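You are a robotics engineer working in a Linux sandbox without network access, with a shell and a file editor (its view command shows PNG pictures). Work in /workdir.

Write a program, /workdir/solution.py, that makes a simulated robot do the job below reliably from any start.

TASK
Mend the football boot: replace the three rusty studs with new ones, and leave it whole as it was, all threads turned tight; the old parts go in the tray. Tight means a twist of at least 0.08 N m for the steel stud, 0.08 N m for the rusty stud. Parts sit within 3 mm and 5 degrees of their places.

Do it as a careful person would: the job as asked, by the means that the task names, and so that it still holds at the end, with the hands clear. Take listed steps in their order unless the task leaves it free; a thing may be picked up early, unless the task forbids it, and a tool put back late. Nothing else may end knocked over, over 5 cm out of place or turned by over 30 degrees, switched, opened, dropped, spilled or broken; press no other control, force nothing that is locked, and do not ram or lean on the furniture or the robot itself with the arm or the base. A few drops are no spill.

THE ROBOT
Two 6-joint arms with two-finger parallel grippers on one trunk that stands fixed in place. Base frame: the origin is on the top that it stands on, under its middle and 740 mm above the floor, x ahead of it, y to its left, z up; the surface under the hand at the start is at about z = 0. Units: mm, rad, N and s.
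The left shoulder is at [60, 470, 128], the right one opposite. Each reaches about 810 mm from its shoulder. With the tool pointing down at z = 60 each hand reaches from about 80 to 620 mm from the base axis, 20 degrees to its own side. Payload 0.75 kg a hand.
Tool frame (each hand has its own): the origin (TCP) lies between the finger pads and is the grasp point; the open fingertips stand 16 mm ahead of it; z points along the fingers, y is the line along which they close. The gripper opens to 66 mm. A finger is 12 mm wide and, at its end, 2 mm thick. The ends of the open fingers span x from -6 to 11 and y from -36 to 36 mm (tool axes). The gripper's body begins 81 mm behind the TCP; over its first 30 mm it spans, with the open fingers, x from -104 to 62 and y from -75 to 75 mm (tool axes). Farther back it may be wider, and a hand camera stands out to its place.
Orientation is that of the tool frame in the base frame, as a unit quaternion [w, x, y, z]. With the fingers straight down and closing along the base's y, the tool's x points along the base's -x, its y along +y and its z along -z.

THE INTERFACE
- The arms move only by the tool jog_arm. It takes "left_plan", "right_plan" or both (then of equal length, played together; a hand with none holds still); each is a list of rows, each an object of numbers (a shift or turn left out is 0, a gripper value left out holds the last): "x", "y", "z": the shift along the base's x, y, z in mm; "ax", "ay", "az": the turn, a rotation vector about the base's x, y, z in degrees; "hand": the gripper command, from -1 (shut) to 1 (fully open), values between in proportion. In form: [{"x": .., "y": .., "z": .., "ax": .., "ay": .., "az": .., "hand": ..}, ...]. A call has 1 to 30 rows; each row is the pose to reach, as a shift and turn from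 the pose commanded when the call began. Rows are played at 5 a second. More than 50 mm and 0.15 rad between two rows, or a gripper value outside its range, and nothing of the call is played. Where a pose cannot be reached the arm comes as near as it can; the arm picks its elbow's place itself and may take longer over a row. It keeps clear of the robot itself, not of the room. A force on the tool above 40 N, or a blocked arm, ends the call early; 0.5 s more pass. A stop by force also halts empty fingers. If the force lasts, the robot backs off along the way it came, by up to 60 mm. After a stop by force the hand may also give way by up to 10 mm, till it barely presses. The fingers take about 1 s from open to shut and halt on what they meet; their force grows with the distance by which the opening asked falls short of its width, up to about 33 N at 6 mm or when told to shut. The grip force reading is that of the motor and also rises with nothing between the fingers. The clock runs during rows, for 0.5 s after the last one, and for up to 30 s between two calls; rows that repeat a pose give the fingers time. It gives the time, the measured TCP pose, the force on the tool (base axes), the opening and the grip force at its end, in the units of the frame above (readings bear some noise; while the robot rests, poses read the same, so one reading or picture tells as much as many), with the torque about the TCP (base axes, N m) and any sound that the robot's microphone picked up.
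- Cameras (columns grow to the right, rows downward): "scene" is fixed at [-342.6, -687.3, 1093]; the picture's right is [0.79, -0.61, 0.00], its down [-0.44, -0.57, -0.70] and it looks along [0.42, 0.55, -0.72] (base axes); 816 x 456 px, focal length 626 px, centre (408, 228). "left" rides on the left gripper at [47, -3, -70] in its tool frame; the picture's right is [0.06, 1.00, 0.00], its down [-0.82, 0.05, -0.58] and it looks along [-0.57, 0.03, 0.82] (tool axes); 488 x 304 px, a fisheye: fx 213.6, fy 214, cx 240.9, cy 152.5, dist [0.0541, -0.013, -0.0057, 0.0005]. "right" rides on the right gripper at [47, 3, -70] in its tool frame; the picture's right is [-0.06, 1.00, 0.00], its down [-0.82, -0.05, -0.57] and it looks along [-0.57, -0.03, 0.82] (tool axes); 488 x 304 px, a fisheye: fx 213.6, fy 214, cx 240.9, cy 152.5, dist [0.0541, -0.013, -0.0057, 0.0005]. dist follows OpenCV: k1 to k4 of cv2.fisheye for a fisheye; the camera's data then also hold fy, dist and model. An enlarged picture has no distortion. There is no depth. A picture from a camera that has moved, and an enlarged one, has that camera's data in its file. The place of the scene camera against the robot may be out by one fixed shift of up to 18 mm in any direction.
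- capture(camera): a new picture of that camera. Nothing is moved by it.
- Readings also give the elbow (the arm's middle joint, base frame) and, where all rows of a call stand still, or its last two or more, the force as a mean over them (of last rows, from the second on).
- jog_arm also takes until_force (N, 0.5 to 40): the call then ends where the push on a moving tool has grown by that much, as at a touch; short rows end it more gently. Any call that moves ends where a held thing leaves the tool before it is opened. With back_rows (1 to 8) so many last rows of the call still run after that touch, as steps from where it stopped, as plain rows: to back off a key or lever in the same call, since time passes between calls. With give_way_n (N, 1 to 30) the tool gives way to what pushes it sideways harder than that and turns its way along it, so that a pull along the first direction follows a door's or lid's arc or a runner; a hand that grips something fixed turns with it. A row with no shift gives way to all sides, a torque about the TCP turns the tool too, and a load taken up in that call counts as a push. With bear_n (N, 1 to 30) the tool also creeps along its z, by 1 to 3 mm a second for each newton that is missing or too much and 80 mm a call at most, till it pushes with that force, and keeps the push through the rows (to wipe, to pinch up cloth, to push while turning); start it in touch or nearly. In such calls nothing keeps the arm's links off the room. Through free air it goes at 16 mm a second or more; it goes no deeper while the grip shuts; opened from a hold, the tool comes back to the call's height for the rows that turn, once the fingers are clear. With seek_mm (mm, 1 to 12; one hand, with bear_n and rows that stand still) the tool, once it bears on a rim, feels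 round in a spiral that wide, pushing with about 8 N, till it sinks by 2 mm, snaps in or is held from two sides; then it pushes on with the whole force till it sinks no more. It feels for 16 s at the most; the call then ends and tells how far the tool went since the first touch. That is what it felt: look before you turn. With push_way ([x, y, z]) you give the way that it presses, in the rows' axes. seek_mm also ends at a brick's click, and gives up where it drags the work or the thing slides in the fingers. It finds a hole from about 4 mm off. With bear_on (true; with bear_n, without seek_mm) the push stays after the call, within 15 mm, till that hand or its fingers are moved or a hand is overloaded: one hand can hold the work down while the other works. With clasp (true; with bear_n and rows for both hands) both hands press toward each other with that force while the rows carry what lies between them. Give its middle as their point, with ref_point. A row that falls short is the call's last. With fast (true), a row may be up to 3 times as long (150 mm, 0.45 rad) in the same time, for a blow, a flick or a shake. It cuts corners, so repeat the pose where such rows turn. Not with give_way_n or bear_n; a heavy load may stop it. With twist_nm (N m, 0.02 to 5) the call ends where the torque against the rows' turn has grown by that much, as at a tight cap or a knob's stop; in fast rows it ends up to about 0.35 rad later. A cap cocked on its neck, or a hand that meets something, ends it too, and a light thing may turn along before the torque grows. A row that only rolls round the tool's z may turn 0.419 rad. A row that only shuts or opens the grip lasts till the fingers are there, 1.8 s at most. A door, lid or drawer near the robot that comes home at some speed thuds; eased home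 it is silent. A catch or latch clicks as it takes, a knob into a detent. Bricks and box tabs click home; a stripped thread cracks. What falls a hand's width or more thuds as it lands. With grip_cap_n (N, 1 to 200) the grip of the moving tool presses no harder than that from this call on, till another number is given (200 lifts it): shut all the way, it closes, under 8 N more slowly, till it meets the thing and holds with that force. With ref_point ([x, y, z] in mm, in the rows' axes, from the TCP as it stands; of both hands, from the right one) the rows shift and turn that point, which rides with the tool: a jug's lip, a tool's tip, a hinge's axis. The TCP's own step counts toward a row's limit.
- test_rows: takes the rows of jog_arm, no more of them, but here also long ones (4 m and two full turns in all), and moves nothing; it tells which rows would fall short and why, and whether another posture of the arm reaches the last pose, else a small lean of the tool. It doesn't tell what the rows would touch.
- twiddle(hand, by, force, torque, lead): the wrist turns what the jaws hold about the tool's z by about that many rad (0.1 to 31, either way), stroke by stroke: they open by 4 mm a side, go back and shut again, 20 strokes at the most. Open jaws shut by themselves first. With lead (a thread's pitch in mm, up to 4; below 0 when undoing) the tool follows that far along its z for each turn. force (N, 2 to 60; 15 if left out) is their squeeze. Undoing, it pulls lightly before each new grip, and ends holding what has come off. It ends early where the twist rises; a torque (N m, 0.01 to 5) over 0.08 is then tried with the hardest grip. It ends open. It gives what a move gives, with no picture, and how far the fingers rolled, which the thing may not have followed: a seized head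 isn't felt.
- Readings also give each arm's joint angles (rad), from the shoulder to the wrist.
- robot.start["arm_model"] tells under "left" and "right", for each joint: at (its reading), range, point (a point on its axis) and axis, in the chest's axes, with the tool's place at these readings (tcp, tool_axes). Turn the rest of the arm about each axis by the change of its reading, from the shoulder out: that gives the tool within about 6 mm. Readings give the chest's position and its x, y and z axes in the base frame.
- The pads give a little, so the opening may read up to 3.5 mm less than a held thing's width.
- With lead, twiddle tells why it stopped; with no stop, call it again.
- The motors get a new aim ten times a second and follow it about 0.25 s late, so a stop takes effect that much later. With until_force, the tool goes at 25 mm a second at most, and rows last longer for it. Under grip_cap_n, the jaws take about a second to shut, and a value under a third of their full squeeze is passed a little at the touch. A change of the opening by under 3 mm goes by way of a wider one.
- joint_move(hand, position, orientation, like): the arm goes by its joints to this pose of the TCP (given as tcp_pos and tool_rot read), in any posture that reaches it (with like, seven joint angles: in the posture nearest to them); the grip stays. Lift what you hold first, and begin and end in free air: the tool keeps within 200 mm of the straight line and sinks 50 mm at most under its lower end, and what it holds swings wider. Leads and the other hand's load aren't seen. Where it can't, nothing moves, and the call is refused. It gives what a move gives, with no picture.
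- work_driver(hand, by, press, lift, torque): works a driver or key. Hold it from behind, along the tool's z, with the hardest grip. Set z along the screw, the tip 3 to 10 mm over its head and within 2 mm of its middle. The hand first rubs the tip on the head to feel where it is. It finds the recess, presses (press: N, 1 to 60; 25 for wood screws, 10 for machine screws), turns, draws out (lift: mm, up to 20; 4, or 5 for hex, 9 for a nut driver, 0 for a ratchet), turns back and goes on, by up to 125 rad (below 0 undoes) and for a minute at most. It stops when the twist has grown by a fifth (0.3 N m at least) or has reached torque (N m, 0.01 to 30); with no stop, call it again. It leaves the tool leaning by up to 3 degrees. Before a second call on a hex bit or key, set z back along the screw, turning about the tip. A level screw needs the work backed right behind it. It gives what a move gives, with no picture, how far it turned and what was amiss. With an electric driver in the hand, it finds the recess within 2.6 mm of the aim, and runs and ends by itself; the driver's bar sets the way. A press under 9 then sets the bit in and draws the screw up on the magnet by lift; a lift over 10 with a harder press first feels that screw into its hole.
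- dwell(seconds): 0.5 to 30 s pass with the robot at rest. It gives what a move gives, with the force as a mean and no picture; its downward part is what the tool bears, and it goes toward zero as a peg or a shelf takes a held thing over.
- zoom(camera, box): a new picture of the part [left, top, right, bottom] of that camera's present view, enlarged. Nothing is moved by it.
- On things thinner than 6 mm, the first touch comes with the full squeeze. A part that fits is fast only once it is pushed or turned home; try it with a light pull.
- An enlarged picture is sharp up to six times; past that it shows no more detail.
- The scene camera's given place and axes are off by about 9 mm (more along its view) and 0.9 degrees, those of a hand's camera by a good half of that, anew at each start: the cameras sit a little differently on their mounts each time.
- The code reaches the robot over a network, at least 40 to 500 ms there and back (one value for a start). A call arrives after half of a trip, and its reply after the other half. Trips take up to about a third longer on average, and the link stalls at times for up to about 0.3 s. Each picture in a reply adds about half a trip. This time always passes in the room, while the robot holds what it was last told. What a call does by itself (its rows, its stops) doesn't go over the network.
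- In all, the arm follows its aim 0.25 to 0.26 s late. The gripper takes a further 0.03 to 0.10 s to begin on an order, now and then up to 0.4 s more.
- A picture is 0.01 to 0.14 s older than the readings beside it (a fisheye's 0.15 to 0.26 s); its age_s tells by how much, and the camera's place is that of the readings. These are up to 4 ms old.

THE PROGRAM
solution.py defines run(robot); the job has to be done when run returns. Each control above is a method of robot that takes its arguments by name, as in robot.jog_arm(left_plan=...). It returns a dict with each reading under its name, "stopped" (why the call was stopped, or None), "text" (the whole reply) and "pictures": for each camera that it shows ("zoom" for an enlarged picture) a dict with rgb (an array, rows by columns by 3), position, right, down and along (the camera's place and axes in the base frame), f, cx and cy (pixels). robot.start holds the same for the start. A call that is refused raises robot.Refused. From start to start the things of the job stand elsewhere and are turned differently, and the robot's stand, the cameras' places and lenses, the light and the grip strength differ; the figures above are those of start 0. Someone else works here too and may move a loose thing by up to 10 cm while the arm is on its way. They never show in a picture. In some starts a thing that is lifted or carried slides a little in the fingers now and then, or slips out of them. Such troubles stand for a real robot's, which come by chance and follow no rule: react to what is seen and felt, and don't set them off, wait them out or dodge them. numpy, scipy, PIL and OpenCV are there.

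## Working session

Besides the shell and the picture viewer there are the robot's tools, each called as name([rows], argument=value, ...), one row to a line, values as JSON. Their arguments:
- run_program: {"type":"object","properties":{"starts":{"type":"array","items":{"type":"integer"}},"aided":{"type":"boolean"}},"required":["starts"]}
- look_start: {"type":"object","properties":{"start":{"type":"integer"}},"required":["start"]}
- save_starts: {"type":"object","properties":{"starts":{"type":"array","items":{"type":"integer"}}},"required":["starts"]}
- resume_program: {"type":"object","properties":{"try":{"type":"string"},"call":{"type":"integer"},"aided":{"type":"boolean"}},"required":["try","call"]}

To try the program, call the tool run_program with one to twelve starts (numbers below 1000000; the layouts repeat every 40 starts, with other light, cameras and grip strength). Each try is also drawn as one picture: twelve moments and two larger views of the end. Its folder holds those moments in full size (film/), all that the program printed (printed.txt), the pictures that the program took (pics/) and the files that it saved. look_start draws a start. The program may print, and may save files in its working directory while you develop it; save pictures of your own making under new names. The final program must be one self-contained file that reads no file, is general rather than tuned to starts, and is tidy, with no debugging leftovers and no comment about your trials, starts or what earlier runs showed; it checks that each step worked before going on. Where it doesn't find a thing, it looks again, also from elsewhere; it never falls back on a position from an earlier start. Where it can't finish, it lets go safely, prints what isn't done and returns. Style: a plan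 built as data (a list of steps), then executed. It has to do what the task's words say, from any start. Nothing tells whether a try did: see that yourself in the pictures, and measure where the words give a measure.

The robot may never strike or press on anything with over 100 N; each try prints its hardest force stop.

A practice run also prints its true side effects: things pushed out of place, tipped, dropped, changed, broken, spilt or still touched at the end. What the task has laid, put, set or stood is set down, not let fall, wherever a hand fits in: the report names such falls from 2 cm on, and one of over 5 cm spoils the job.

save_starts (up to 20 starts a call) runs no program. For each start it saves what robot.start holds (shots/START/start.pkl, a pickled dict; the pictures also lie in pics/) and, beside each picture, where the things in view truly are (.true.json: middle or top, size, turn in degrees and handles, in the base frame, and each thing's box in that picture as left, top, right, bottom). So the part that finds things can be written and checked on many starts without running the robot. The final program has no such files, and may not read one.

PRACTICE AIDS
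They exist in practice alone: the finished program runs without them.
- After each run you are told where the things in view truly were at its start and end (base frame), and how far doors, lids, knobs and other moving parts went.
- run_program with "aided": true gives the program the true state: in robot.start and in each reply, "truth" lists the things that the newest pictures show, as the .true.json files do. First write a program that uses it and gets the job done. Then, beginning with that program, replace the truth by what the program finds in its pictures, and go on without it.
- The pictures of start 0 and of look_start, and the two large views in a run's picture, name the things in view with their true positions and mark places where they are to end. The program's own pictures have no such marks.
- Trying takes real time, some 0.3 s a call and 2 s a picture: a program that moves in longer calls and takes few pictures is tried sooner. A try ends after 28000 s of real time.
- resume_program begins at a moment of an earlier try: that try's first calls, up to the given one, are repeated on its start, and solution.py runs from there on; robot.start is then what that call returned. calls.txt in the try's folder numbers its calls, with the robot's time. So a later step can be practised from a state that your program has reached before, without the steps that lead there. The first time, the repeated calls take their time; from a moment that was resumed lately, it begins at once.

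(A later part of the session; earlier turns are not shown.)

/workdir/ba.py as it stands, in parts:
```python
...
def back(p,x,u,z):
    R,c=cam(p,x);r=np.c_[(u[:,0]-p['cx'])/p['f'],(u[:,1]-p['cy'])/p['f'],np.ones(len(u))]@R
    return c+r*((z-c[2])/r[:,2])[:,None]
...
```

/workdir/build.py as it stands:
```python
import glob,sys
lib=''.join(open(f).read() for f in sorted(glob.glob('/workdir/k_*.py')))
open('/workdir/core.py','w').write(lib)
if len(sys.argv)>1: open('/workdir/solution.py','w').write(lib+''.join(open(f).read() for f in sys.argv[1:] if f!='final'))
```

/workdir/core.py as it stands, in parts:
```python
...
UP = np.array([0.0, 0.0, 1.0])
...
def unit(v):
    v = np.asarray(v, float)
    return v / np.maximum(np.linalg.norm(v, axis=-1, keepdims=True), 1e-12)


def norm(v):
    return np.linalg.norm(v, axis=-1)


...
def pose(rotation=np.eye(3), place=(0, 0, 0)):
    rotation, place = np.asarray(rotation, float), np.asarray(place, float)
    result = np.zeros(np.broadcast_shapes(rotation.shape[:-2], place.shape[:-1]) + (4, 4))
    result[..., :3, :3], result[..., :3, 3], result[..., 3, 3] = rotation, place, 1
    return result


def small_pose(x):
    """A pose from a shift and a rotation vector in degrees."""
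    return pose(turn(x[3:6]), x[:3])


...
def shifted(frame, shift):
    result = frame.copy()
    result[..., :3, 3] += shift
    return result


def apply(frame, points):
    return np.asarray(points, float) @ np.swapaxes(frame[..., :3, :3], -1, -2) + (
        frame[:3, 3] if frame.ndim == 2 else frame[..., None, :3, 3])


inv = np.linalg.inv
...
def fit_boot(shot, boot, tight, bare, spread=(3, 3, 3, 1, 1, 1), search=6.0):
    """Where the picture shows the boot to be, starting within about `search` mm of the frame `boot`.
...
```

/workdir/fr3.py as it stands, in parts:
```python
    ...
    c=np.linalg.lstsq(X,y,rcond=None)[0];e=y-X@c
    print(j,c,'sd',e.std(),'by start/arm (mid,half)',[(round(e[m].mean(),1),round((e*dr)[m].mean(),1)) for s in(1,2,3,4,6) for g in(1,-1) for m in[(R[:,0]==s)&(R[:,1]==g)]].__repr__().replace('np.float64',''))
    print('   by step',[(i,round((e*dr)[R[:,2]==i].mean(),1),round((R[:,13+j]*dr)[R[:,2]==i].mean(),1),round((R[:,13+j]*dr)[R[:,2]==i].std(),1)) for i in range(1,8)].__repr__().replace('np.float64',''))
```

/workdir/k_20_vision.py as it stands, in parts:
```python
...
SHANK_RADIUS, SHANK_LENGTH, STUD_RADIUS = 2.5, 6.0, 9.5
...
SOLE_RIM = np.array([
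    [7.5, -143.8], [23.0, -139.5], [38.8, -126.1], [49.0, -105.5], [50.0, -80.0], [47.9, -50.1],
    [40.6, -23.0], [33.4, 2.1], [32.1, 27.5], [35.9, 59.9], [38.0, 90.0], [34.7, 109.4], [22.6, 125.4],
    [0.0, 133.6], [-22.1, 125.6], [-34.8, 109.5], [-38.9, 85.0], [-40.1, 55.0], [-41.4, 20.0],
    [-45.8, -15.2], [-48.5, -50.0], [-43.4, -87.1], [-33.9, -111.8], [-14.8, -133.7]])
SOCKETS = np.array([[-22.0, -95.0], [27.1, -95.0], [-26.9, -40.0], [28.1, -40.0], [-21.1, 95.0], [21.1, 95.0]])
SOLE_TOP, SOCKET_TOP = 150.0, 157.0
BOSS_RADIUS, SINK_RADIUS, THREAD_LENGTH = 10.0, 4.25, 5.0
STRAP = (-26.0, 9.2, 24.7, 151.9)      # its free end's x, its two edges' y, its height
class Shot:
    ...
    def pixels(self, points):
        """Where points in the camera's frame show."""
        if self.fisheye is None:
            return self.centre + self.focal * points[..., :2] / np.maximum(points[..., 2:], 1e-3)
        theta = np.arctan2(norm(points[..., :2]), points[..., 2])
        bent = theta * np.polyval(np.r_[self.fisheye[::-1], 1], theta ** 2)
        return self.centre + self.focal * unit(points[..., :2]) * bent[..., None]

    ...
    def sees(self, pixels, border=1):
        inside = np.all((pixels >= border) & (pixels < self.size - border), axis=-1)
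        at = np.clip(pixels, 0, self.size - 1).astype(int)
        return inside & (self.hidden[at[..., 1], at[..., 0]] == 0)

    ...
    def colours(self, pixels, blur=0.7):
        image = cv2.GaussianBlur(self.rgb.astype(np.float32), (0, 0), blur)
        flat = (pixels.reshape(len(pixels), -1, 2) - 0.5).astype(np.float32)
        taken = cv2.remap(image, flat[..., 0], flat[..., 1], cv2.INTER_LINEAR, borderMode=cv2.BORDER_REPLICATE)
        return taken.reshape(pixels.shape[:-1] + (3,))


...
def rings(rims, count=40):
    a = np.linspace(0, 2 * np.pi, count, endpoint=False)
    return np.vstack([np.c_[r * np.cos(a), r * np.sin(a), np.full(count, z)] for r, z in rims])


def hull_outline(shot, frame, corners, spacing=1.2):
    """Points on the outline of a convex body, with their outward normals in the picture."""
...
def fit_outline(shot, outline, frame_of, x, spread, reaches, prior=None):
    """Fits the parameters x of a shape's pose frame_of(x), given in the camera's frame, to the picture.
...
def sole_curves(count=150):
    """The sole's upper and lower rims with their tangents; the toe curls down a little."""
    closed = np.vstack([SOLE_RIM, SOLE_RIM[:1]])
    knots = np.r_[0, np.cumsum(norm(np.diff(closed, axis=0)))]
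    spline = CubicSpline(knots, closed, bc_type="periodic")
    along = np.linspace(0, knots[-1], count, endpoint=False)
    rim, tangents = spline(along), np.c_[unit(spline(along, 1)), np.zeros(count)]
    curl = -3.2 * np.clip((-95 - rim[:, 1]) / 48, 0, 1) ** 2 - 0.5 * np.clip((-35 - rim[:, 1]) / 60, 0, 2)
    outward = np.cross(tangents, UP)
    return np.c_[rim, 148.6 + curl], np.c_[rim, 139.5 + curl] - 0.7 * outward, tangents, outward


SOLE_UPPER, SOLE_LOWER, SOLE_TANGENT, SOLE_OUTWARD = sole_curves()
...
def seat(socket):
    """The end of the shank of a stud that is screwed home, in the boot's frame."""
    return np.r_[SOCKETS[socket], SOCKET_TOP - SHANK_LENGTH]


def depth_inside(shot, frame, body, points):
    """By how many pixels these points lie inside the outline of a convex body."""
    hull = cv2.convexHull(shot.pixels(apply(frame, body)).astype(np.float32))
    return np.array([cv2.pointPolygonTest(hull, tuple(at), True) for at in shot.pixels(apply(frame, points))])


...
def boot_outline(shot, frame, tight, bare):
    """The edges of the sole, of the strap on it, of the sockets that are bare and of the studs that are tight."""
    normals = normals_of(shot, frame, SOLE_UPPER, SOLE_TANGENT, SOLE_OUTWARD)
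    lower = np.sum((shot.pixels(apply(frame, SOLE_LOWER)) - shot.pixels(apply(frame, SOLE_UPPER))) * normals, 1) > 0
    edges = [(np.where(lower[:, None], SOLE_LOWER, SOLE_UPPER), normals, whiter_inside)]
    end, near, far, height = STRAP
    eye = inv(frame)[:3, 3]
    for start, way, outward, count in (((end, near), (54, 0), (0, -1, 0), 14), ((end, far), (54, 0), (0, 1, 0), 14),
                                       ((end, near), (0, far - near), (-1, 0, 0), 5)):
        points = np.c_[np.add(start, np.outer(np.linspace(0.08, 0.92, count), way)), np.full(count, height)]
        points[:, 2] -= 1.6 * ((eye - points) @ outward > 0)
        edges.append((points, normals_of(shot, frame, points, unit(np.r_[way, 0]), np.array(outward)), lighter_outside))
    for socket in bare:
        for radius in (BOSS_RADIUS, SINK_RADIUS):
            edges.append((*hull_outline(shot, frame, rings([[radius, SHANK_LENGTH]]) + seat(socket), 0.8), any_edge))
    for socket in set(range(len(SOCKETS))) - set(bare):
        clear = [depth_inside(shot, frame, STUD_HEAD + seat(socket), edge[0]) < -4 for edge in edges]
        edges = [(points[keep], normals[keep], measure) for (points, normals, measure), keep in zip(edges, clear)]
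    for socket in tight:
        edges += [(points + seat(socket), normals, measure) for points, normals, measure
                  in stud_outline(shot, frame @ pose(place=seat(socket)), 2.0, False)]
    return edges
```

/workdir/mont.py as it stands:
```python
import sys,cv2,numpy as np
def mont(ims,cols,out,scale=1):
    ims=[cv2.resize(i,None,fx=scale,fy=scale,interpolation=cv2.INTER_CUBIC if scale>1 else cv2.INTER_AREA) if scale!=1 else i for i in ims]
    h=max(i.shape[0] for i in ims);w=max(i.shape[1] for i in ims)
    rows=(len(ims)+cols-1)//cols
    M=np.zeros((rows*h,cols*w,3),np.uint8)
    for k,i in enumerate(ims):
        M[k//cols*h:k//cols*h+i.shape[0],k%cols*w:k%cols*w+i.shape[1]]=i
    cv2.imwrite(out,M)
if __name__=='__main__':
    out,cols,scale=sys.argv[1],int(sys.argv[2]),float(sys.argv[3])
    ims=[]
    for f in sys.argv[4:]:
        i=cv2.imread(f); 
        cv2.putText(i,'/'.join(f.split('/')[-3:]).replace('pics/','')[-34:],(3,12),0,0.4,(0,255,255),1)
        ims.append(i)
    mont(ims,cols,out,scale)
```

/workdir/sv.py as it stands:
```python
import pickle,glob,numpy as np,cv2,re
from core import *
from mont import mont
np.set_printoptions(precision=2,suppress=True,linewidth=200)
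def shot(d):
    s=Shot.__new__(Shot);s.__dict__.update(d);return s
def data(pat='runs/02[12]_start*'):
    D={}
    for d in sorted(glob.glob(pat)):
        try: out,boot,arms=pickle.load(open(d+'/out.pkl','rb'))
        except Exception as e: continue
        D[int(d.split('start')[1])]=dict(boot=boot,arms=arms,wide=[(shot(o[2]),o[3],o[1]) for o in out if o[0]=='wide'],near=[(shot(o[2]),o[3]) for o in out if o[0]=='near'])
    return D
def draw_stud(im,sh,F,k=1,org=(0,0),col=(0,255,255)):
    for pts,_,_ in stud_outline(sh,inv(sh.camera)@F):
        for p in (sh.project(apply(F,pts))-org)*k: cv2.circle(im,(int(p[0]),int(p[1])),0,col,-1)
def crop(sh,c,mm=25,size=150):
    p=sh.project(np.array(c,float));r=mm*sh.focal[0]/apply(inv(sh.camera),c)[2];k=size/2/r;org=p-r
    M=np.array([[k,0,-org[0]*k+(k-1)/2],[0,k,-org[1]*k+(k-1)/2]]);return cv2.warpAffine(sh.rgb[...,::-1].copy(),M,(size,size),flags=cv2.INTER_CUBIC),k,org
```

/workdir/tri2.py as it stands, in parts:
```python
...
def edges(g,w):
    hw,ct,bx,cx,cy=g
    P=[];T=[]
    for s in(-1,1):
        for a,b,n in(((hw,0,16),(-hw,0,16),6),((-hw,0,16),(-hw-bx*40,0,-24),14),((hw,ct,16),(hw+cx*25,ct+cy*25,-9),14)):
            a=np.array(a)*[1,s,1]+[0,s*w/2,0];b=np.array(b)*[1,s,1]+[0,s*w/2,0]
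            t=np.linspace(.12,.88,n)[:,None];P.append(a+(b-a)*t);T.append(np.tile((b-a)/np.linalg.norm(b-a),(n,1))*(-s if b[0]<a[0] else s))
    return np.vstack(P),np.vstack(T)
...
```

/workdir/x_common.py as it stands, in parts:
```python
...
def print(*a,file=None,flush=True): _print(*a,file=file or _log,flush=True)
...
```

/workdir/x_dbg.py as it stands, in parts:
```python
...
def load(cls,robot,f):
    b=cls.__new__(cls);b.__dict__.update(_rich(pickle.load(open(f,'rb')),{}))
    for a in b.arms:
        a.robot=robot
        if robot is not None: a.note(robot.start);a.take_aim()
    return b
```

View /workdir/start0/pics/000_scene.png

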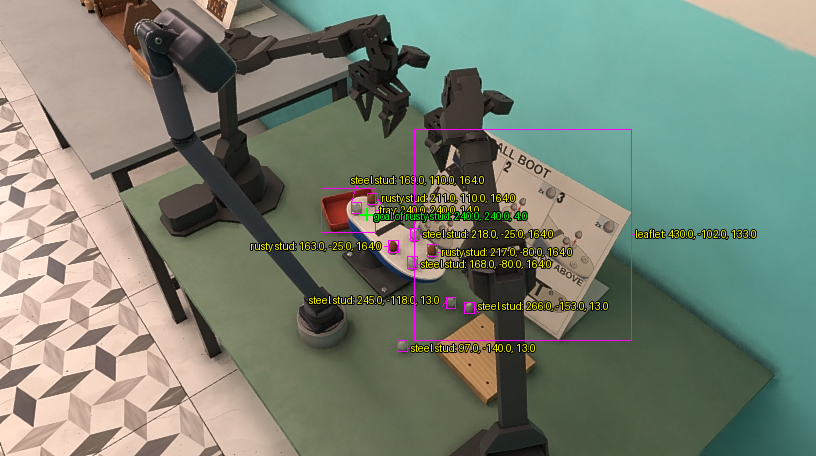

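```bash
cd /workdir && cut -c1-230 runs/025_start2/log.txt | head -150; ls runs/025_start2 runs/024*; cat ba4.py t7.py
```

```text
13 t20 r fix #1 0.94 [ 8.7  0.9 -2.5  0.2  2.6  0.4] [1.58, 0.94, 0.5, 0.21, 0.36, 0.07]
16 t28 r fix #2 0.94 [ 1.7  0.   0.5 -0.8  0.5  0. ] [1.46, 0.92, 1.0, 0.2, 0.36, 0.1]
18 t34 r fix #3 0.94 [ 0.2  1.9  2.  -0.4  0.1  0.1] [1.22, 0.7, 0.74, 0.16, 0.3, 0.09]
20 t36 r fix #4 0.93 [ 1.1  0.4 -0.3  0.2  0.2  0.3] [1.19, 0.48, 0.79, 0.15, 0.29, 0.07]
24 t49 l fix #5 0.94 [13.7  1.4 -2.8  2.2 -3.5 -0.4] [1.46, 0.92, 0.51, 0.2, 0.33, 0.07]
27 t56 l fix #6 0.91 [ 1.7  2.2  0.2  0.1  0.3 -0.1] [1.33, 0.93, 0.92, 0.2, 0.33, 0.1]
29 t60 l fix #7 0.92 [-1.1 -2.5  0.4  0.8 -0.   0.3] [1.36, 0.91, 0.92, 0.21, 0.33, 0.1]
31 t63 l fix #8 0.91 [ 2.2 -0.9 -0.1 -0.1  0.5 -0.3] [1.23, 0.49, 0.8, 0.15, 0.3, 0.06]
36 t71 l stud #9 0.60 [280.5  -2.9   9.4] tilt 90.0 []
41 t83 r stud #10 0.87 [ 122.3 -160.5   12. ] tilt 0.1 [('s', [122.0, -163.0, 13.0], -22.0, 0)]
44 t86 r stud #11 0.97 [131.5 -73.   14.1] tilt 0.0 [('s', [132.0, -79.0, 13.0], 132.0, 0)]
48 t90 r stud #12 0.96 [ 185.  -379.3   14.8] tilt 0.0 [('s', [183.0, -385.0, 13.0], 41.0, 0)]
51 t93 r stud #13 0.59 [276.2 -17.8   8.9] tilt 90.0 []
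SAVED s0 53
[(array([ 122.3, -160.5,   12. ]), False), (array([131.5, -73. ,  14.1]), False), (array([ 185. , -379.3,   14.8]), False)] [243.6 289.5] [ 257.8 -263. ] [ 367.7 -295.6]
56 t103 r fix #14 0.91 [ 1.2 -0.7 -0.3 -0.2  0.1 -0.3] [0.84, 0.57, 0.33, 0.24, 0.33, 0.14]
60 t108 r at gripped [-0.   0.4 -0.6] q7 2.80 w 17.5 F [0.1 4.1 3.2] Mz -0.03 [('r', [213.0, -25.0, 164.0], -90.0, 0)]
64 t117 r at gripped [ 0.2 -1.  -0.8] q7 2.80 w 17.5 F [-0.2  1.9 -0.4] Mz -0.00 [('r', [213.0, -25.0, 165.0], -130.0, 0)]
69 t127 r at gripped [0.  1.8 0.7] q7 2.80 w 17.5 F [ 0.2 -0.4 -0.1] Mz -0.03 [('r', [213.0, -25.0, 166.0], -169.0, 0)]
74 t136 r at gripped [ 0.2 -0.6  0.6] q7 2.80 w 17.5 F [1.4 5.  1.3] Mz 0.05 [('r', [213.0, -25.0, 166.0], 151.0, 0)]
81 t149 r at gripped [ 0.2 -0.1  0.2] q7 2.80 w 17.5 F [ 0.7  2.2 -0.6] Mz 0.01 [('r', [213.0, -25.0, 167.0], 109.0, 0)]
86 t159 r at gripped [-0.  -0.1 -2.2] q7 2.81 w 17.9 F [1.4 3.7 3.2] Mz -0.01 [('r', [213.0, -25.0, 168.0], 70.0, 0)]
88 t164 r at pulled [ 0.  -0.2  0.1] q7 -2.79 w 17.9 F [  0.6   1.9 -17.2] Mz -0.02 [('r', [213.0, -25.0, 169.0], 31.0, 0)]
92 t170 r at gripped [ 0.  -0.2 -0.9] q7 2.81 w 17.9 F [ 0.3 -0.9 -0.4] Mz -0.05 [('r', [213.0, -25.0, 169.0], 31.0, 0)]
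94 t175 r at pulled [ 0.  -0.3  7.7] q7 -2.78 w 17.9 F [-0.9 -1.6 -2.4] Mz 0.00 [('r', [213.0, -25.0, 177.0], -9.0, 1)]
96 t176 r held #15 0.75 [211.6 -21.8 196.4] tilt 0.6 band [-0.1 -0.4 11. ] slant -0.1 side -0.0 [('r', [213.0, -25.0, 197.0], -9.0, 1)]
SAVED s1 96
99 t184 r held #16 0.82 [211.4 -21.5 202.3] tilt 0.5 band [-0.1 -0.3 10.9] slant -0.1 side -0.2 [('r', [211.0, -26.0, 203.0], 121.0, 1)]
100 t184 r fix #17 0.84 [ 0.6 -0.1  0.2 -0.2  1.2  0.1] [0.93, 1.19, 0.69, 0.51, 0.42, 0.13]
105 t190 r at above [-0.2 -0.5  0.2] q7 1.24 w 17.9 F [-0.6 -0.7 -2.1] Mz -0.03 [('r', [212.0, -25.0, 179.0], 125.0, 1)]
106 t190 r held #18 0.70 [211.4 -21.1 178.6] tilt 0.9 band [ 0.6 -0.3 13.4] slant -0.0 side 0.2 [('r', [212.0, -25.0, 179.0], 125.0, 1)]
107 t190 r fix #19 0.89 [1.  0.6 0.8 0.1 1.4 0.2] [0.88, 1.18, 0.82, 0.6, 0.49, 0.16]
115 t197 r at above [0.6 0.4 0.2] q7 1.24 w 17.9 F [ 1.   0.6 -0.9] Mz -0.01 [('r', [213.0, -25.0, 173.0], 125.0, 2)]
116 t199 r at pressed [0.7 0.6 0.9] q7 1.25 w 17.9 F [1.  3.8 9.8] Mz -0.00 [('r', [213.0, -25.0, 169.0], 125.0, 0)]
117 t199 r held #20 0.70 [213.1 -20.2 168.9] tilt 0.2 band [ 0.4 -0.2 13.7] slant 1.6 side 0.4 [('r', [213.0, -25.0, 169.0], 125.0, 0)]
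118 t199 r fix #21 0.95 [-0.4 -0.6 -0.5  0.3 -0.1 -0.1] [0.75, 1.24, 0.77, 0.68, 0.46, 0.19]
118 t199 r off [ 0.1  0.  -0.6]
120 t201 r at released [ 0.4  0.  -3.2] q7 1.25 w 32.5 F [-0.2 -0.1  0.6] Mz -0.00 [('r', [213.0, -25.0, 169.0], 125.0, 0)]
121 t203 r at backed [ 0.2 -1.3 35.9] q7 1.25 w 32.5 F [-1.5 -4.7 -2.2] Mz -0.01 []
SAVED s2 121
126 t214 l fix #22 0.80 [ 3.   3.7 -0.3  0.1  0.3  0. ] [0.56, 1.02, 0.76, 0.25, 0.34, 0.24]
129 t217 l at before grip [-0.4  0.4 -0. ] q7 1.52 w 31.9 F [0.3 1.1 0.3] Mz 0.00 [('r', [213.0, -25.0, 169.0], 125.0, 0)]
130 t218 l at gripped [ 0.1  2.1 -0.2] q7 1.52 w 17.5 F [-1.2  5.3 -0.5] Mz -0.04 [('r', [213.0, -25.0, 169.0], 123.0, 0)]
132 t220 l held #23 0.82 [216.5 -19.7 193. ] tilt 1.4 band [-1.4 -0.1 13.1] slant 28.6 side 0.6 [('r', [213.0, -26.0, 193.0], 123.0, 0)]
134 t221 l held #24 0.80 [211.8 -21.1 198.5] tilt 0.4 band [-1.4 -0.  12.9] slant 28.6 side 0.5 [('r', [208.0, -27.0, 198.0], 142.0, 2)]
135 t221 l fix #25 0.65 [-3.1 -0.5 -0.7 -0.6  0.2 -0.5] [0.73, 0.72, 0.64, 0.28, 0.43, 0.18]
141 t227 l at above [-0.  -0.3 -0.3] q7 1.72 w 17.5 F [ 0.1  1.2 -2.3] Mz 0.04 [('r', [212.0, -26.0, 181.0], 142.0, 1)]
142 t227 l held #26 0.80 [215.  -20.5 179.7] tilt 3.1 band [-2.8 -0.1 14.9] slant 32.1 side 0.6 [('r', [212.0, -26.0, 181.0], 142.0, 1)]
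143 t227 l fix #27 0.38 [-5.7  2.6  8.4  1.3  0.9 -0.1] [0.84, 0.99, 0.82, 0.44, 0.57, 0.29]
Traceback (most recent call last):
  File "solution.py", line 1566, in run
    b.put_in(arm,2)
    ~~~~~~~~^^^^^^^
  File "solution.py", line 1403, in put_in
    boot = self.socket_fix(arm, socket)
  File "solution.py", line 1338, in socket_fix
    raise Trouble("the sole was not made out from near")
<run_path>.Trouble: the sole was not made out from near

runs/024_start12:
calls.txt
d
film
film.png
log.txt
pics
printed.txt
shots.pkl
solution.py

runs/024_start2:
calls.txt
d
film
film.png
log.txt
pics
printed.txt
shots.pkl
solution.py

runs/024_start22:
calls.txt
d
film
film.png
log.txt
pics
printed.txt
shots.pkl
solution.py

runs/025_start2:
calls.txt
d
film
film.png
log.txt
pics
printed.txt
s0.pkl
s1.pkl
s2.pkl
shots.pkl
solution.py
from sv import *
import core
S=[]
for f in glob.glob('runs/024*/shots.pkl'):
    for n,kind,d,e in pickle.load(open(f,'rb')):
        sh=shot(d);F=inv(e['seen']@e['mount'])
        x,share,_=fit_outline(sh,lambda f:boot_outline(sh,f,range(6),()),lambda x:F@small_pose(x),np.zeros(6),[3]*3+[1]*3,(2,))
        if share>.75: S.append([sh,F@small_pose(x)])
print(len(S))
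RIM0=SOLE_RIM.copy();SO0=SOCKETS.copy();ST0=np.array(STRAP);RM0=STUD_RIMS.copy()
closed=np.vstack([RIM0,RIM0[:1]]);knots=np.r_[0,np.cumsum(norm(np.diff(closed,axis=0)))];T=unit(CubicSpline(knots,closed,bc_type='periodic')(knots[:-1],1));N=np.c_[T[:,1],-T[:,0]]
al=np.linspace(0,knots[-1],150,endpoint=False)
def model(m):
    r=RIM0+N*m[:24,None];c=np.vstack([r,r[:1]]);rim=CubicSpline(knots,c,bc_type='periodic')(al)
    curl=(-2.7+m[24])*np.clip((-95-rim[:,1])/48,0,1)**2+(-.9+m[25])*np.clip((-35-rim[:,1])/60,0,2)
    return np.c_[rim,148.7+m[26]+curl],np.c_[rim,138+m[27]+curl]-(.8+m[28])*SOLE_OUTWARD,SO0+m[29:41].reshape(6,2),ST0+m[41:45],r
NM=47;m=np.zeros(NM)
def pts(m,rec):
    up,lo,so,st,_=model(m);kind,idx,p=rec
    out=p.copy();out[kind==0]=up[idx[kind==0]];out[kind==1]=lo[idx[kind==1]]
    k=kind==2;out[k,2]+=m[44];out[k&(idx==0),1]+=m[42];out[k&(idx==1),1]+=m[43];out[k&(idx==2),0]+=m[41]
    k=kind==3;c=SO0[idx[k]];rad=unit(p[k,:2]-c);top=p[k,2]>176.5;out[k,:2]+=so[idx[k]]-c+rad*np.where(top,m[45],m[46])[:,None]
    return out
for it in range(3):
    data=[]
    for sh,F in S:
        K,I,Pp,Nn,Me=[],[],[],[],[]
        for p,n,meas in boot_outline(sh,F,range(6),()):
            if not len(p): continue
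            if meas is whiter_inside:
                du=norm(p[:,None]-SOLE_UPPER);dl=norm(p[:,None]-SOLE_LOWER);low=dl.min(1)<du.min(1);k=low.astype(int);i=np.where(low,dl.argmin(1),du.argmin(1))
            elif meas is lighter_outside: k=np.full(len(p),2);i=np.full(len(p),2 if abs(p[0,0]-STRAP[0])<.01 else int(p[0,1]>20))
            else: k=np.full(len(p),3);i=norm(p[:,None,:2]-SO0).argmin(1)
            q=pts(m,(k,i,p));at=sh.pixels(apply(F,q));off=np.arange(-12,13)*.5 if it==0 else np.arange(-7,8)*.5
            st=meas(sh.colours(at[:,None]+n[:,None]*off[:,None]));j=np.clip(st.argmax(1),1,st.shape[1]-2);r=np.arange(len(p));a,b,c=st[r,j-1],st[r,j],st[r,j+1]
            ok=sh.sees(at,8)&sh.sees(at+6*n)&sh.sees(at-6*n)&(b>.7)&(b>=a)&(b>=c);e=off[2:-2][j]+.25*(a-c)/np.minimum(a-2*b+c,-1e-6)
            K.append(k[ok]);I.append(i[ok]);Pp.append(p[ok]);Nn.append(n[ok]);Me.append((at+n*e[:,None])[ok])
        data.append(((np.concatenate(K),np.concatenate(I),np.concatenate(Pp)),np.concatenate(Nn),np.concatenate(Me)))
    for inner in range(3):
        H=np.diag(1/np.r_[np.full(24,3),3,3,3,3,2,np.full(12,.15),2,2,2,2,.3,.3]**2);g=-H@m;back=[];allr=[]
        for (sh,F),(rec,n,me) in zip(S,data):
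            f=lambda F,m:np.sum((sh.pixels(apply(F,pts(m,rec)))-me)*n,1)
            r=f(F,m);allr.append(r);w=1/(1+(r/.5)**2)/1.5**2;P0=pts(m,rec)
            A=np.array([(np.sum((sh.pixels(apply(F@small_pose(.01*e),P0))-me)*n,1)-r)/.01 for e in np.eye(6)]).T
            if inner==0: sh.B=np.array([(f(F,m+.01*e)-r)/.01 for e in np.eye(NM)]).T
            B=sh.B;AA=inv(A.T@(A*w[:,None])+np.eye(6)*.01);AB=A.T@(B*w[:,None]);ar=A.T@(w*r)
            H+=B.T@(B*w[:,None])-AB.T@AA@AB;g+=-B.T@(w*r)+AB.T@AA@ar;back.append((AA,AB,ar))
        dm=np.linalg.solve(H,g);m+=dm
        for s,(AA,AB,ar) in zip(S,back): s[1]=s[1]@small_pose(-AA@(ar+AB@dm))
        print(it,np.median(np.abs(np.concatenate(allr))).round(3),end='; ')
print();print(m[:24]);print(m[24:29],m[45:]);up,lo,so,st,r=model(m);print(r.round(1).tolist());print(so.round(2).tolist(),st)
from sv import *
# oblique views: find white/blue boundary along rim, for hypotheses of lower rim
rows=[];ims=[]
for f in sorted(glob.glob('runs/02[45]*/shots.pkl')):
    for n,kind,d,e in pickle.load(open(f,'rb')):
        if kind!='fix' or n<10: continue
        sh=shot(d);F=inv(e['seen']@e['mount'])
        x,share,_=fit_outline(sh,lambda f:boot_outline(sh,f,e['tight'],e['bare'])[1:],lambda x:F@small_pose(x),np.zeros(6),[2]*3+[.5]*3,(6,3,2))
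        if share<.75: continue
        F=F@small_pose(x);eye=inv(F)[:3,3]
        v=eye-SOLE_UPPER;tan=np.sum(v*SOLE_OUTWARD,1)/v[:,2]
        for i in np.flatnonzero(tan>.15):
            zs=np.arange(3,-16,-.1);at=sh.pixels(apply(F,SOLE_UPPER[i]+zs[:,None]*UP))
            if not sh.sees(at,3).all(): continue
            c=sh.colours(at[None])[0].min(1)
            if c[0]<100 or c[-1]>.6*c[0]: continue
            g=np.log(c[:-6]+12)-np.log(c[6:]+12);j=g.argmax();rows.append((i,tan[i],zs[j+3],norm(v[i])))
R=np.array(rows);print(len(R))
for i0 in range(0,150,10):
    r=R[(R[:,0]>=i0)&(R[:,0]<i0+10)&(R[:,3]<200)]
    print(SOLE_UPPER[i0+5,:2].round(),[ '%.1f(%d)'%(np.median(r[m,2]),m.sum()) if m.any() else '-' for lo,hi in((.15,.3),(.3,.5),(.5,.8),(.8,1.2),(1.2,2),(2,9)) for m in [(r[:,1]>lo)&(r[:,1]<hi)]])
```

```bash
cd /workdir && python3 - <<'E'
import re
s=open('k_20_vision.py').read()
s=s.replace('''    outward = np.cross(tangents, UP)
    return np.c_[rim, 148.6 + curl], np.c_[rim, 139.5 + curl] - 0.7 * outward, tangents, outward''','''    upper, outward = np.c_[rim, 148.6 + curl], np.cross(tangents, UP)
    thickness = np.interp(rim[:, 1], *SOLE_THICKNESS)
    return upper, upper - thickness[:, None] * UP - 0.7 * outward, tangents, outward''')
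s=s.replace('''SOCKETS = np.array''','''SOLE_THICKNESS = ((-140, -100, -60, -17, 25, 68, 110), (4.5, 5.6, 5.8, 7.7, 8.5, 9.0, 11.3))     # at these y
SOCKETS = np.array''')
open('k_20_vision.py','w').write(s)
E
python3 build.py
cat > ba5.py <<'E'
from sv import *
import core
S=[]
for f in glob.glob('runs/02[45]*/shots.pkl'):
    for n,kind,d,e in pickle.load(open(f,'rb')):
        if kind!='fix': continue
        sh=shot(d);F=inv(e['seen']@e['mount']);o=lambda f,sh=sh,e=e:boot_outline(sh,f,e['tight'],e['bare'] if e['tight'] else ())
        x,share,_=fit_outline(sh,o,lambda x:F@small_pose(x),np.zeros(6),[3]*3+[1]*3,(8,4,2))
        print('%.2f'%share,end=' ')
        if share>.75: S.append([sh,F@small_pose(x),o])
print(len(S))
RIM0=SOLE_RIM.copy();SO0=SOCKETS.copy();ST0=np.array(STRAP)
closed=np.vstack([RIM0,RIM0[:1]]);knots=np.r_[0,np.cumsum(norm(np.diff(closed,axis=0)))];T=unit(CubicSpline(knots,closed,bc_type='periodic')(knots[:-1],1));N=np.c_[T[:,1],-T[:,0]]
al=np.linspace(0,knots[-1],150,endpoint=False)
KY=SOLE_THICKNESS[0]
def model(m):
    r=RIM0+N*m[:24,None];c=np.vstack([r,r[:1]]);rim=CubicSpline(knots,c,bc_type='periodic')(al)
    curl=(-3.2+m[24])*np.clip((-95-rim[:,1])/48,0,1)**2+(-.5+m[25])*np.clip((-35-rim[:,1])/60,0,2)
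    up=np.c_[rim,148.6+m[26]+curl];th=np.interp(rim[:,1],KY,np.array(SOLE_THICKNESS[1])+m[47:54])
    return up,up-th[:,None]*UP-(.7+m[28])*SOLE_OUTWARD,SO0+m[29:41].reshape(6,2),ST0+m[41:45],r
NM=54;m=np.zeros(NM)
def pts(m,rec):
    up,lo,so,st,_=model(m);kind,idx,p=rec
    out=p.copy();out[kind==0]=up[idx[kind==0]];out[kind==1]=lo[idx[kind==1]]
    k=kind==2;out[k,2]+=m[44];out[k&(idx==0),1]+=m[42];out[k&(idx==1),1]+=m[43];out[k&(idx==2),0]+=m[41]
    k=kind==3;c=SO0[idx[k]];rad=unit(p[k,:2]-c);top=p[k,2]>176.5;out[k,:2]+=so[idx[k]]-c+rad*np.where(top,m[45],m[46])[:,None]
    return out
for it in range(3):
    data=[]
    for sh,F,o in S:
        K,I,Pp,Nn,Me=[],[],[],[],[]
        for p,n,meas in o(F):
            if not len(p): continue
            if meas is whiter_inside:
                du=norm(p[:,None]-SOLE_UPPER);dl=norm(p[:,None]-SOLE_LOWER);low=dl.min(1)<du.min(1);k=low.astype(int);i=np.where(low,dl.argmin(1),du.argmin(1))
            elif meas is lighter_outside: k=np.full(len(p),2);i=np.full(len(p),2 if abs(p[0,0]-STRAP[0])<.01 else int(p[0,1]>20))
            elif p[:,2].max()<157.1: continue
            else: k=np.full(len(p),3);i=norm(p[:,None,:2]-SO0).argmin(1)
            q=pts(m,(k,i,p));at=sh.pixels(apply(F,q));off=np.arange(-12,13)*.5 if it==0 else np.arange(-7,8)*.5
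            st=meas(sh.colours(at[:,None]+n[:,None]*off[:,None]));j=np.clip(st.argmax(1),1,st.shape[1]-2);r=np.arange(len(p));a,b,c=st[r,j-1],st[r,j],st[r,j+1]
            ok=sh.sees(at,8)&sh.sees(at+6*n)&sh.sees(at-6*n)&(b>.7)&(b>=a)&(b>=c);e=off[2:-2][j]+.25*(a-c)/np.minimum(a-2*b+c,-1e-6)
            K.append(k[ok]);I.append(i[ok]);Pp.append(p[ok]);Nn.append(n[ok]);Me.append((at+n*e[:,None])[ok])
        data.append(((np.concatenate(K),np.concatenate(I),np.concatenate(Pp)),np.concatenate(Nn),np.concatenate(Me)))
    for inner in range(3):
        H=np.diag(1/np.r_[np.full(24,3),3,3,3,3,2,np.full(12,.15),2,2,2,2,.3,.3,np.full(7,2)]**2);g=-H@m;back=[];allr=[]
        for (sh,F,o),(rec,n,me) in zip(S,data):
            f=lambda F,m:np.sum((sh.pixels(apply(F,pts(m,rec)))-me)*n,1)
            r=f(F,m);allr.append(r);w=1/(1+(r/.5)**2)/1.5**2;P0=pts(m,rec)
            A=np.array([(np.sum((sh.pixels(apply(F@small_pose(.01*e),P0))-me)*n,1)-r)/.01 for e in np.eye(6)]).T
            if inner==0: sh.B=np.array([(f(F,m+.01*e)-r)/.01 for e in np.eye(NM)]).T
            B=sh.B;AA=inv(A.T@(A*w[:,None])+np.eye(6)*.01);AB=A.T@(B*w[:,None]);ar=A.T@(w*r)
            H+=B.T@(B*w[:,None])-AB.T@AA@AB;g+=-B.T@(w*r)+AB.T@AA@ar;back.append((AA,AB,ar))
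        dm=np.linalg.solve(H,g);m+=dm
        for s,(AA,AB,ar) in zip(S,back): s[1]=s[1]@small_pose(-AA@(ar+AB@dm))
        print(it,np.median(np.abs(np.concatenate(allr))).round(3),end='; ')
print();print(m[:24]);print(m[24:29],m[45:47],np.array(SOLE_THICKNESS[1])+m[47:]);up,lo,so,st,r=model(m);print(r.round(1).tolist());print(so.round(2).tolist(),st)
E
time python3 ba5.py
```

```text
0.95 0.89 0.91 0.92 0.95 0.93 0.93 0.91 0.91 0.90 0.88 0.93 0.91 0.83 0.86 0.85 0.89 0.88 0.95 0.90 0.90 0.89 0.85 0.88 0.92 0.94 0.89 0.92 0.91 0.93 0.92 0.92 0.94 0.93 0.93 0.95 0.94 0.91 0.93 0.91 0.90 0.89 0.91 0.94 0.89 0.70 0.49 0.82 0.80 0.75 0.84 0.92 0.92 0.92 0.89 0.86 0.81 0.81 0.69 0.86 0.78 0.77 0.81 0.77 0.84 0.91 0.86 0.88 0.90 0.90 0.86 0.92 0.91 0.88 0.86 0.94 0.94 0.92 0.93 0.93 0.14 0.19 0.19 0.29 0.93 0.92 0.93 0.91 0.94 0.88 0.92 0.89 0.88 0.85 0.93 0.91 0.92 0.97 0.91 0.87 0.88 0.83 0.86 0.89 0.88 0.87 0.87 0.88 0.90 0.80 0.91 103
0 0.317; 0 0.297; 0 0.292; 1 0.277; 1 0.275; 1 0.273; 2 0.273; 2 0.272; 2 0.272; 
[-0.06  0.1   0.33  0.3   0.22  0.12  0.11  0.04  0.03  0.03 -0.03 -0.08 -0.08 -0.01 -0.06 -0.07  0.01  0.02  0.01 -0.04  0.05  0.09  0.16  0.01]
[ 0.9  -0.46 -0.01  0.    0.12] [ 0.03 -0.04] [ 4.43  6.01  6.7   8.85  9.34  9.65 11.93]
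[[7.5, -143.7], [23.0, -139.6], [39.1, -126.3], [49.3, -105.6], [50.2, -80.0], [48.0, -50.1], [40.7, -23.0], [33.4, 2.1], [32.1, 27.5], [35.9, 59.9], [38.0, 90.0], [34.6, 109.4], [22.5, 125.3], [0.0, 133.6], [-22.1, 125.6], [-34.7, 109.5], [-38.9, 85.0], [-40.1, 55.0], [-41.4, 20.0], [-45.8, -15.2], [-48.5, -50.0], [-43.5, -87.1], [-34.0, -111.9], [-14.8, -133.7]]
[[-21.99, -95.0], [27.15, -95.0], [-26.83, -40.03], [28.13, -39.94], [-21.09, 95.0], [21.07, 94.97]] [-26.     9.16  24.7  151.93]
real	0m30.317s
user	0m27.891s
sys	0m8.497s
```

```bash
cd /workdir && python3 - <<'E'
s=open('k_20_vision.py').read()
s=s.replace("(4.5, 5.6, 5.8, 7.7, 8.5, 9.0, 11.3)","(4.4, 6.0, 6.7, 8.8, 9.3, 9.7, 11.9)").replace("-3.2 * np.clip((-95","-2.3 * np.clip((-95").replace("- 0.5 * np.clip((-35","- 0.95 * np.clip((-35").replace("- 0.7 * outward","- 0.8 * outward")
s=s.replace("[38.8, -126.1], [49.0, -105.5], [50.0, -80.0]","[39.1, -126.3], [49.3, -105.6], [50.2, -80.0]")
open('k_20_vision.py','w').write(s)
E
python3 build.py
cat > t8.py <<'E'
from sv import *
import sys
ims=[]
for f in sorted(glob.glob(sys.argv[1]+'/shots.pkl')):
    for n,kind,d,e in pickle.load(open(f,'rb')):
        if kind!='fix' or n<9: continue
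        sh=shot(d);sh.camera=e['tool']@e['mount']
        found,share,cov=fit_boot(sh,e['boot'],e['tight'],e['bare'])
        if share<.78:
            F=inv(sh.camera)@found;im=sh.rgb[...,::-1].copy()
            for pts,_,_ in boot_outline(sh,F,e['tight'],e['bare']):
                for p in sh.pixels(apply(F,pts)):
                    if sh.sees(p): cv2.circle(im,(int(p[0]),int(p[1])),0,(0,255,255),-1)
            cv2.putText(im,'%s %d %.2f'%(f[5:16],n,share),(3,14),0,.5,(0,255,255),1);ims.append(im)
print(len(ims));mont(ims[:12],4,'v/a.png',.9)
E
python3 t8.py 'runs/02[45]*'
```

```text
6
```

View /workdir/v/a.png

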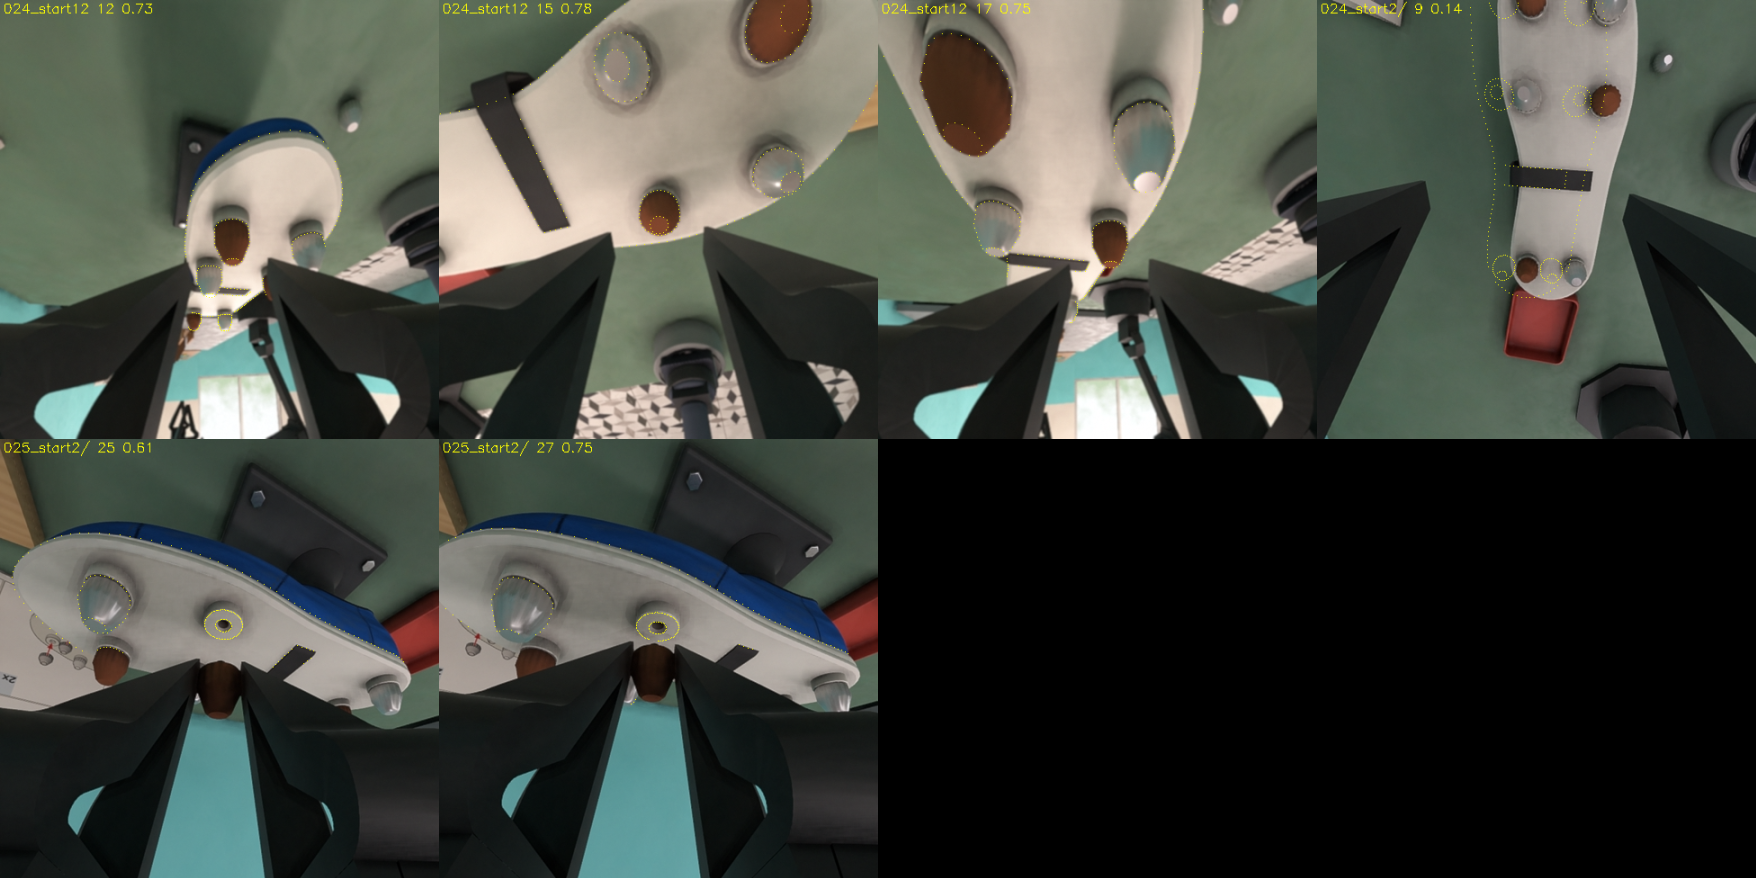

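```bash
cd /workdir && python3 - <<'E'
s=open('k_20_vision.py').read()
s=s.replace("BOSS_RADIUS, SINK_RADIUS, THREAD_LENGTH = 10.0, 4.25, 5.0","SINK_RADIUS, HOLE_RADIUS, THREAD_LENGTH = 4.25, 2.8, 5.0     # a socket's hole is countersunk")
s=s.replace('''        for radius in (BOSS_RADIUS, SINK_RADIUS):
            edges.append((*hull_outline(shot, frame, rings([[radius, SHANK_LENGTH]]) + seat(socket), 0.8), any_edge))
''','''        sink, hole = (rings([[radius, SHANK_LENGTH + radius - SINK_RADIUS]]) + seat(socket) for radius in (SINK_RADIUS, HOLE_RADIUS))
        points, normals = hull_outline(shot, frame, hole, 0.6)
        shown = depth_inside(shot, frame, sink, points) > 0.5
        edges += [(*hull_outline(shot, frame, sink, 0.9), any_edge), (points[shown], normals[shown], lighter_outside)]
''')
open('k_20_vision.py','w').write(s)
E
python3 build.py
cat > t9.py <<'E'
from sv import *
import sys,time
rng=np.random.default_rng(0);res={}
def multi(sh,b,t,ba,n):
    fits=[]
    for x,y in ((0,0),(4,0),(-4,0),(0,4),(0,-4))[:n]:
        fits.append(fit_boot(sh,shifted(b,sh.camera[:3,:3]@[x,y,0]),t,ba,search=6 if n==1 else 4))
    return max(fits,key=lambda f:f[1])
def wide(sh,b,t,ba,s):
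    return fit_boot(sh,b,t,ba,search=s)
for f in sorted(glob.glob(sys.argv[1]+'/shots.pkl')):
    for n,kind,d,e in pickle.load(open(f,'rb'))[::2]:
        if kind!='fix' or n<13: continue
        sh=shot(d);sh.camera=e['tool']@e['mount']
        ref,s0,_=multi(sh,e['boot'],e['tight'],e['bare'],5);ref,s0,_=fit_boot(sh,ref,e['tight'],e['bare'],search=2)
        k=norm(apply(ref,np.c_[SOCKETS,np.full(6,157)])-apply(e['tool'],[0,0,60])).argmin()
        for i in range(2):
            pv=pose(place=sh.camera[:3,3]);b=pv@small_pose(rng.normal(size=6)*([2.2]*3+[.6]*3))@inv(pv)@ref
            for name,fn in(('one',lambda:multi(sh,b,e['tight'],e['bare'],1)),('w10',lambda:wide(sh,b,e['tight'],e['bare'],10)),('five',lambda:multi(sh,b,e['tight'],e['bare'],5))):
                t=time.time();F,s,_=fn();res.setdefault(name,[]).append((norm(apply(F,seat(k))-apply(ref,seat(k))),s,s0,time.time()-t))
for k,v in res.items():
    v=np.array(v);print(k,len(v),np.percentile(v[:,0],[50,80,90,97,100]),v[:,3].mean(),[tuple(r[:3].round(2)) for r in v if r[0]>1.2][:8])
E
python3 t9.py 'runs/02[45]*' | sed 's/np.float64//g'
```

```text
one 72 [0.05 0.1  0.17 0.45 7.89] 0.10921185215314229 [((7.89), (0.29), (0.86))]
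w10 72 [0.04 0.09 0.15 0.32 0.78] 0.11392677161428663 []
five 72 [0.05 0.09 0.16 0.45 0.73] 0.5431613259845309 []
```

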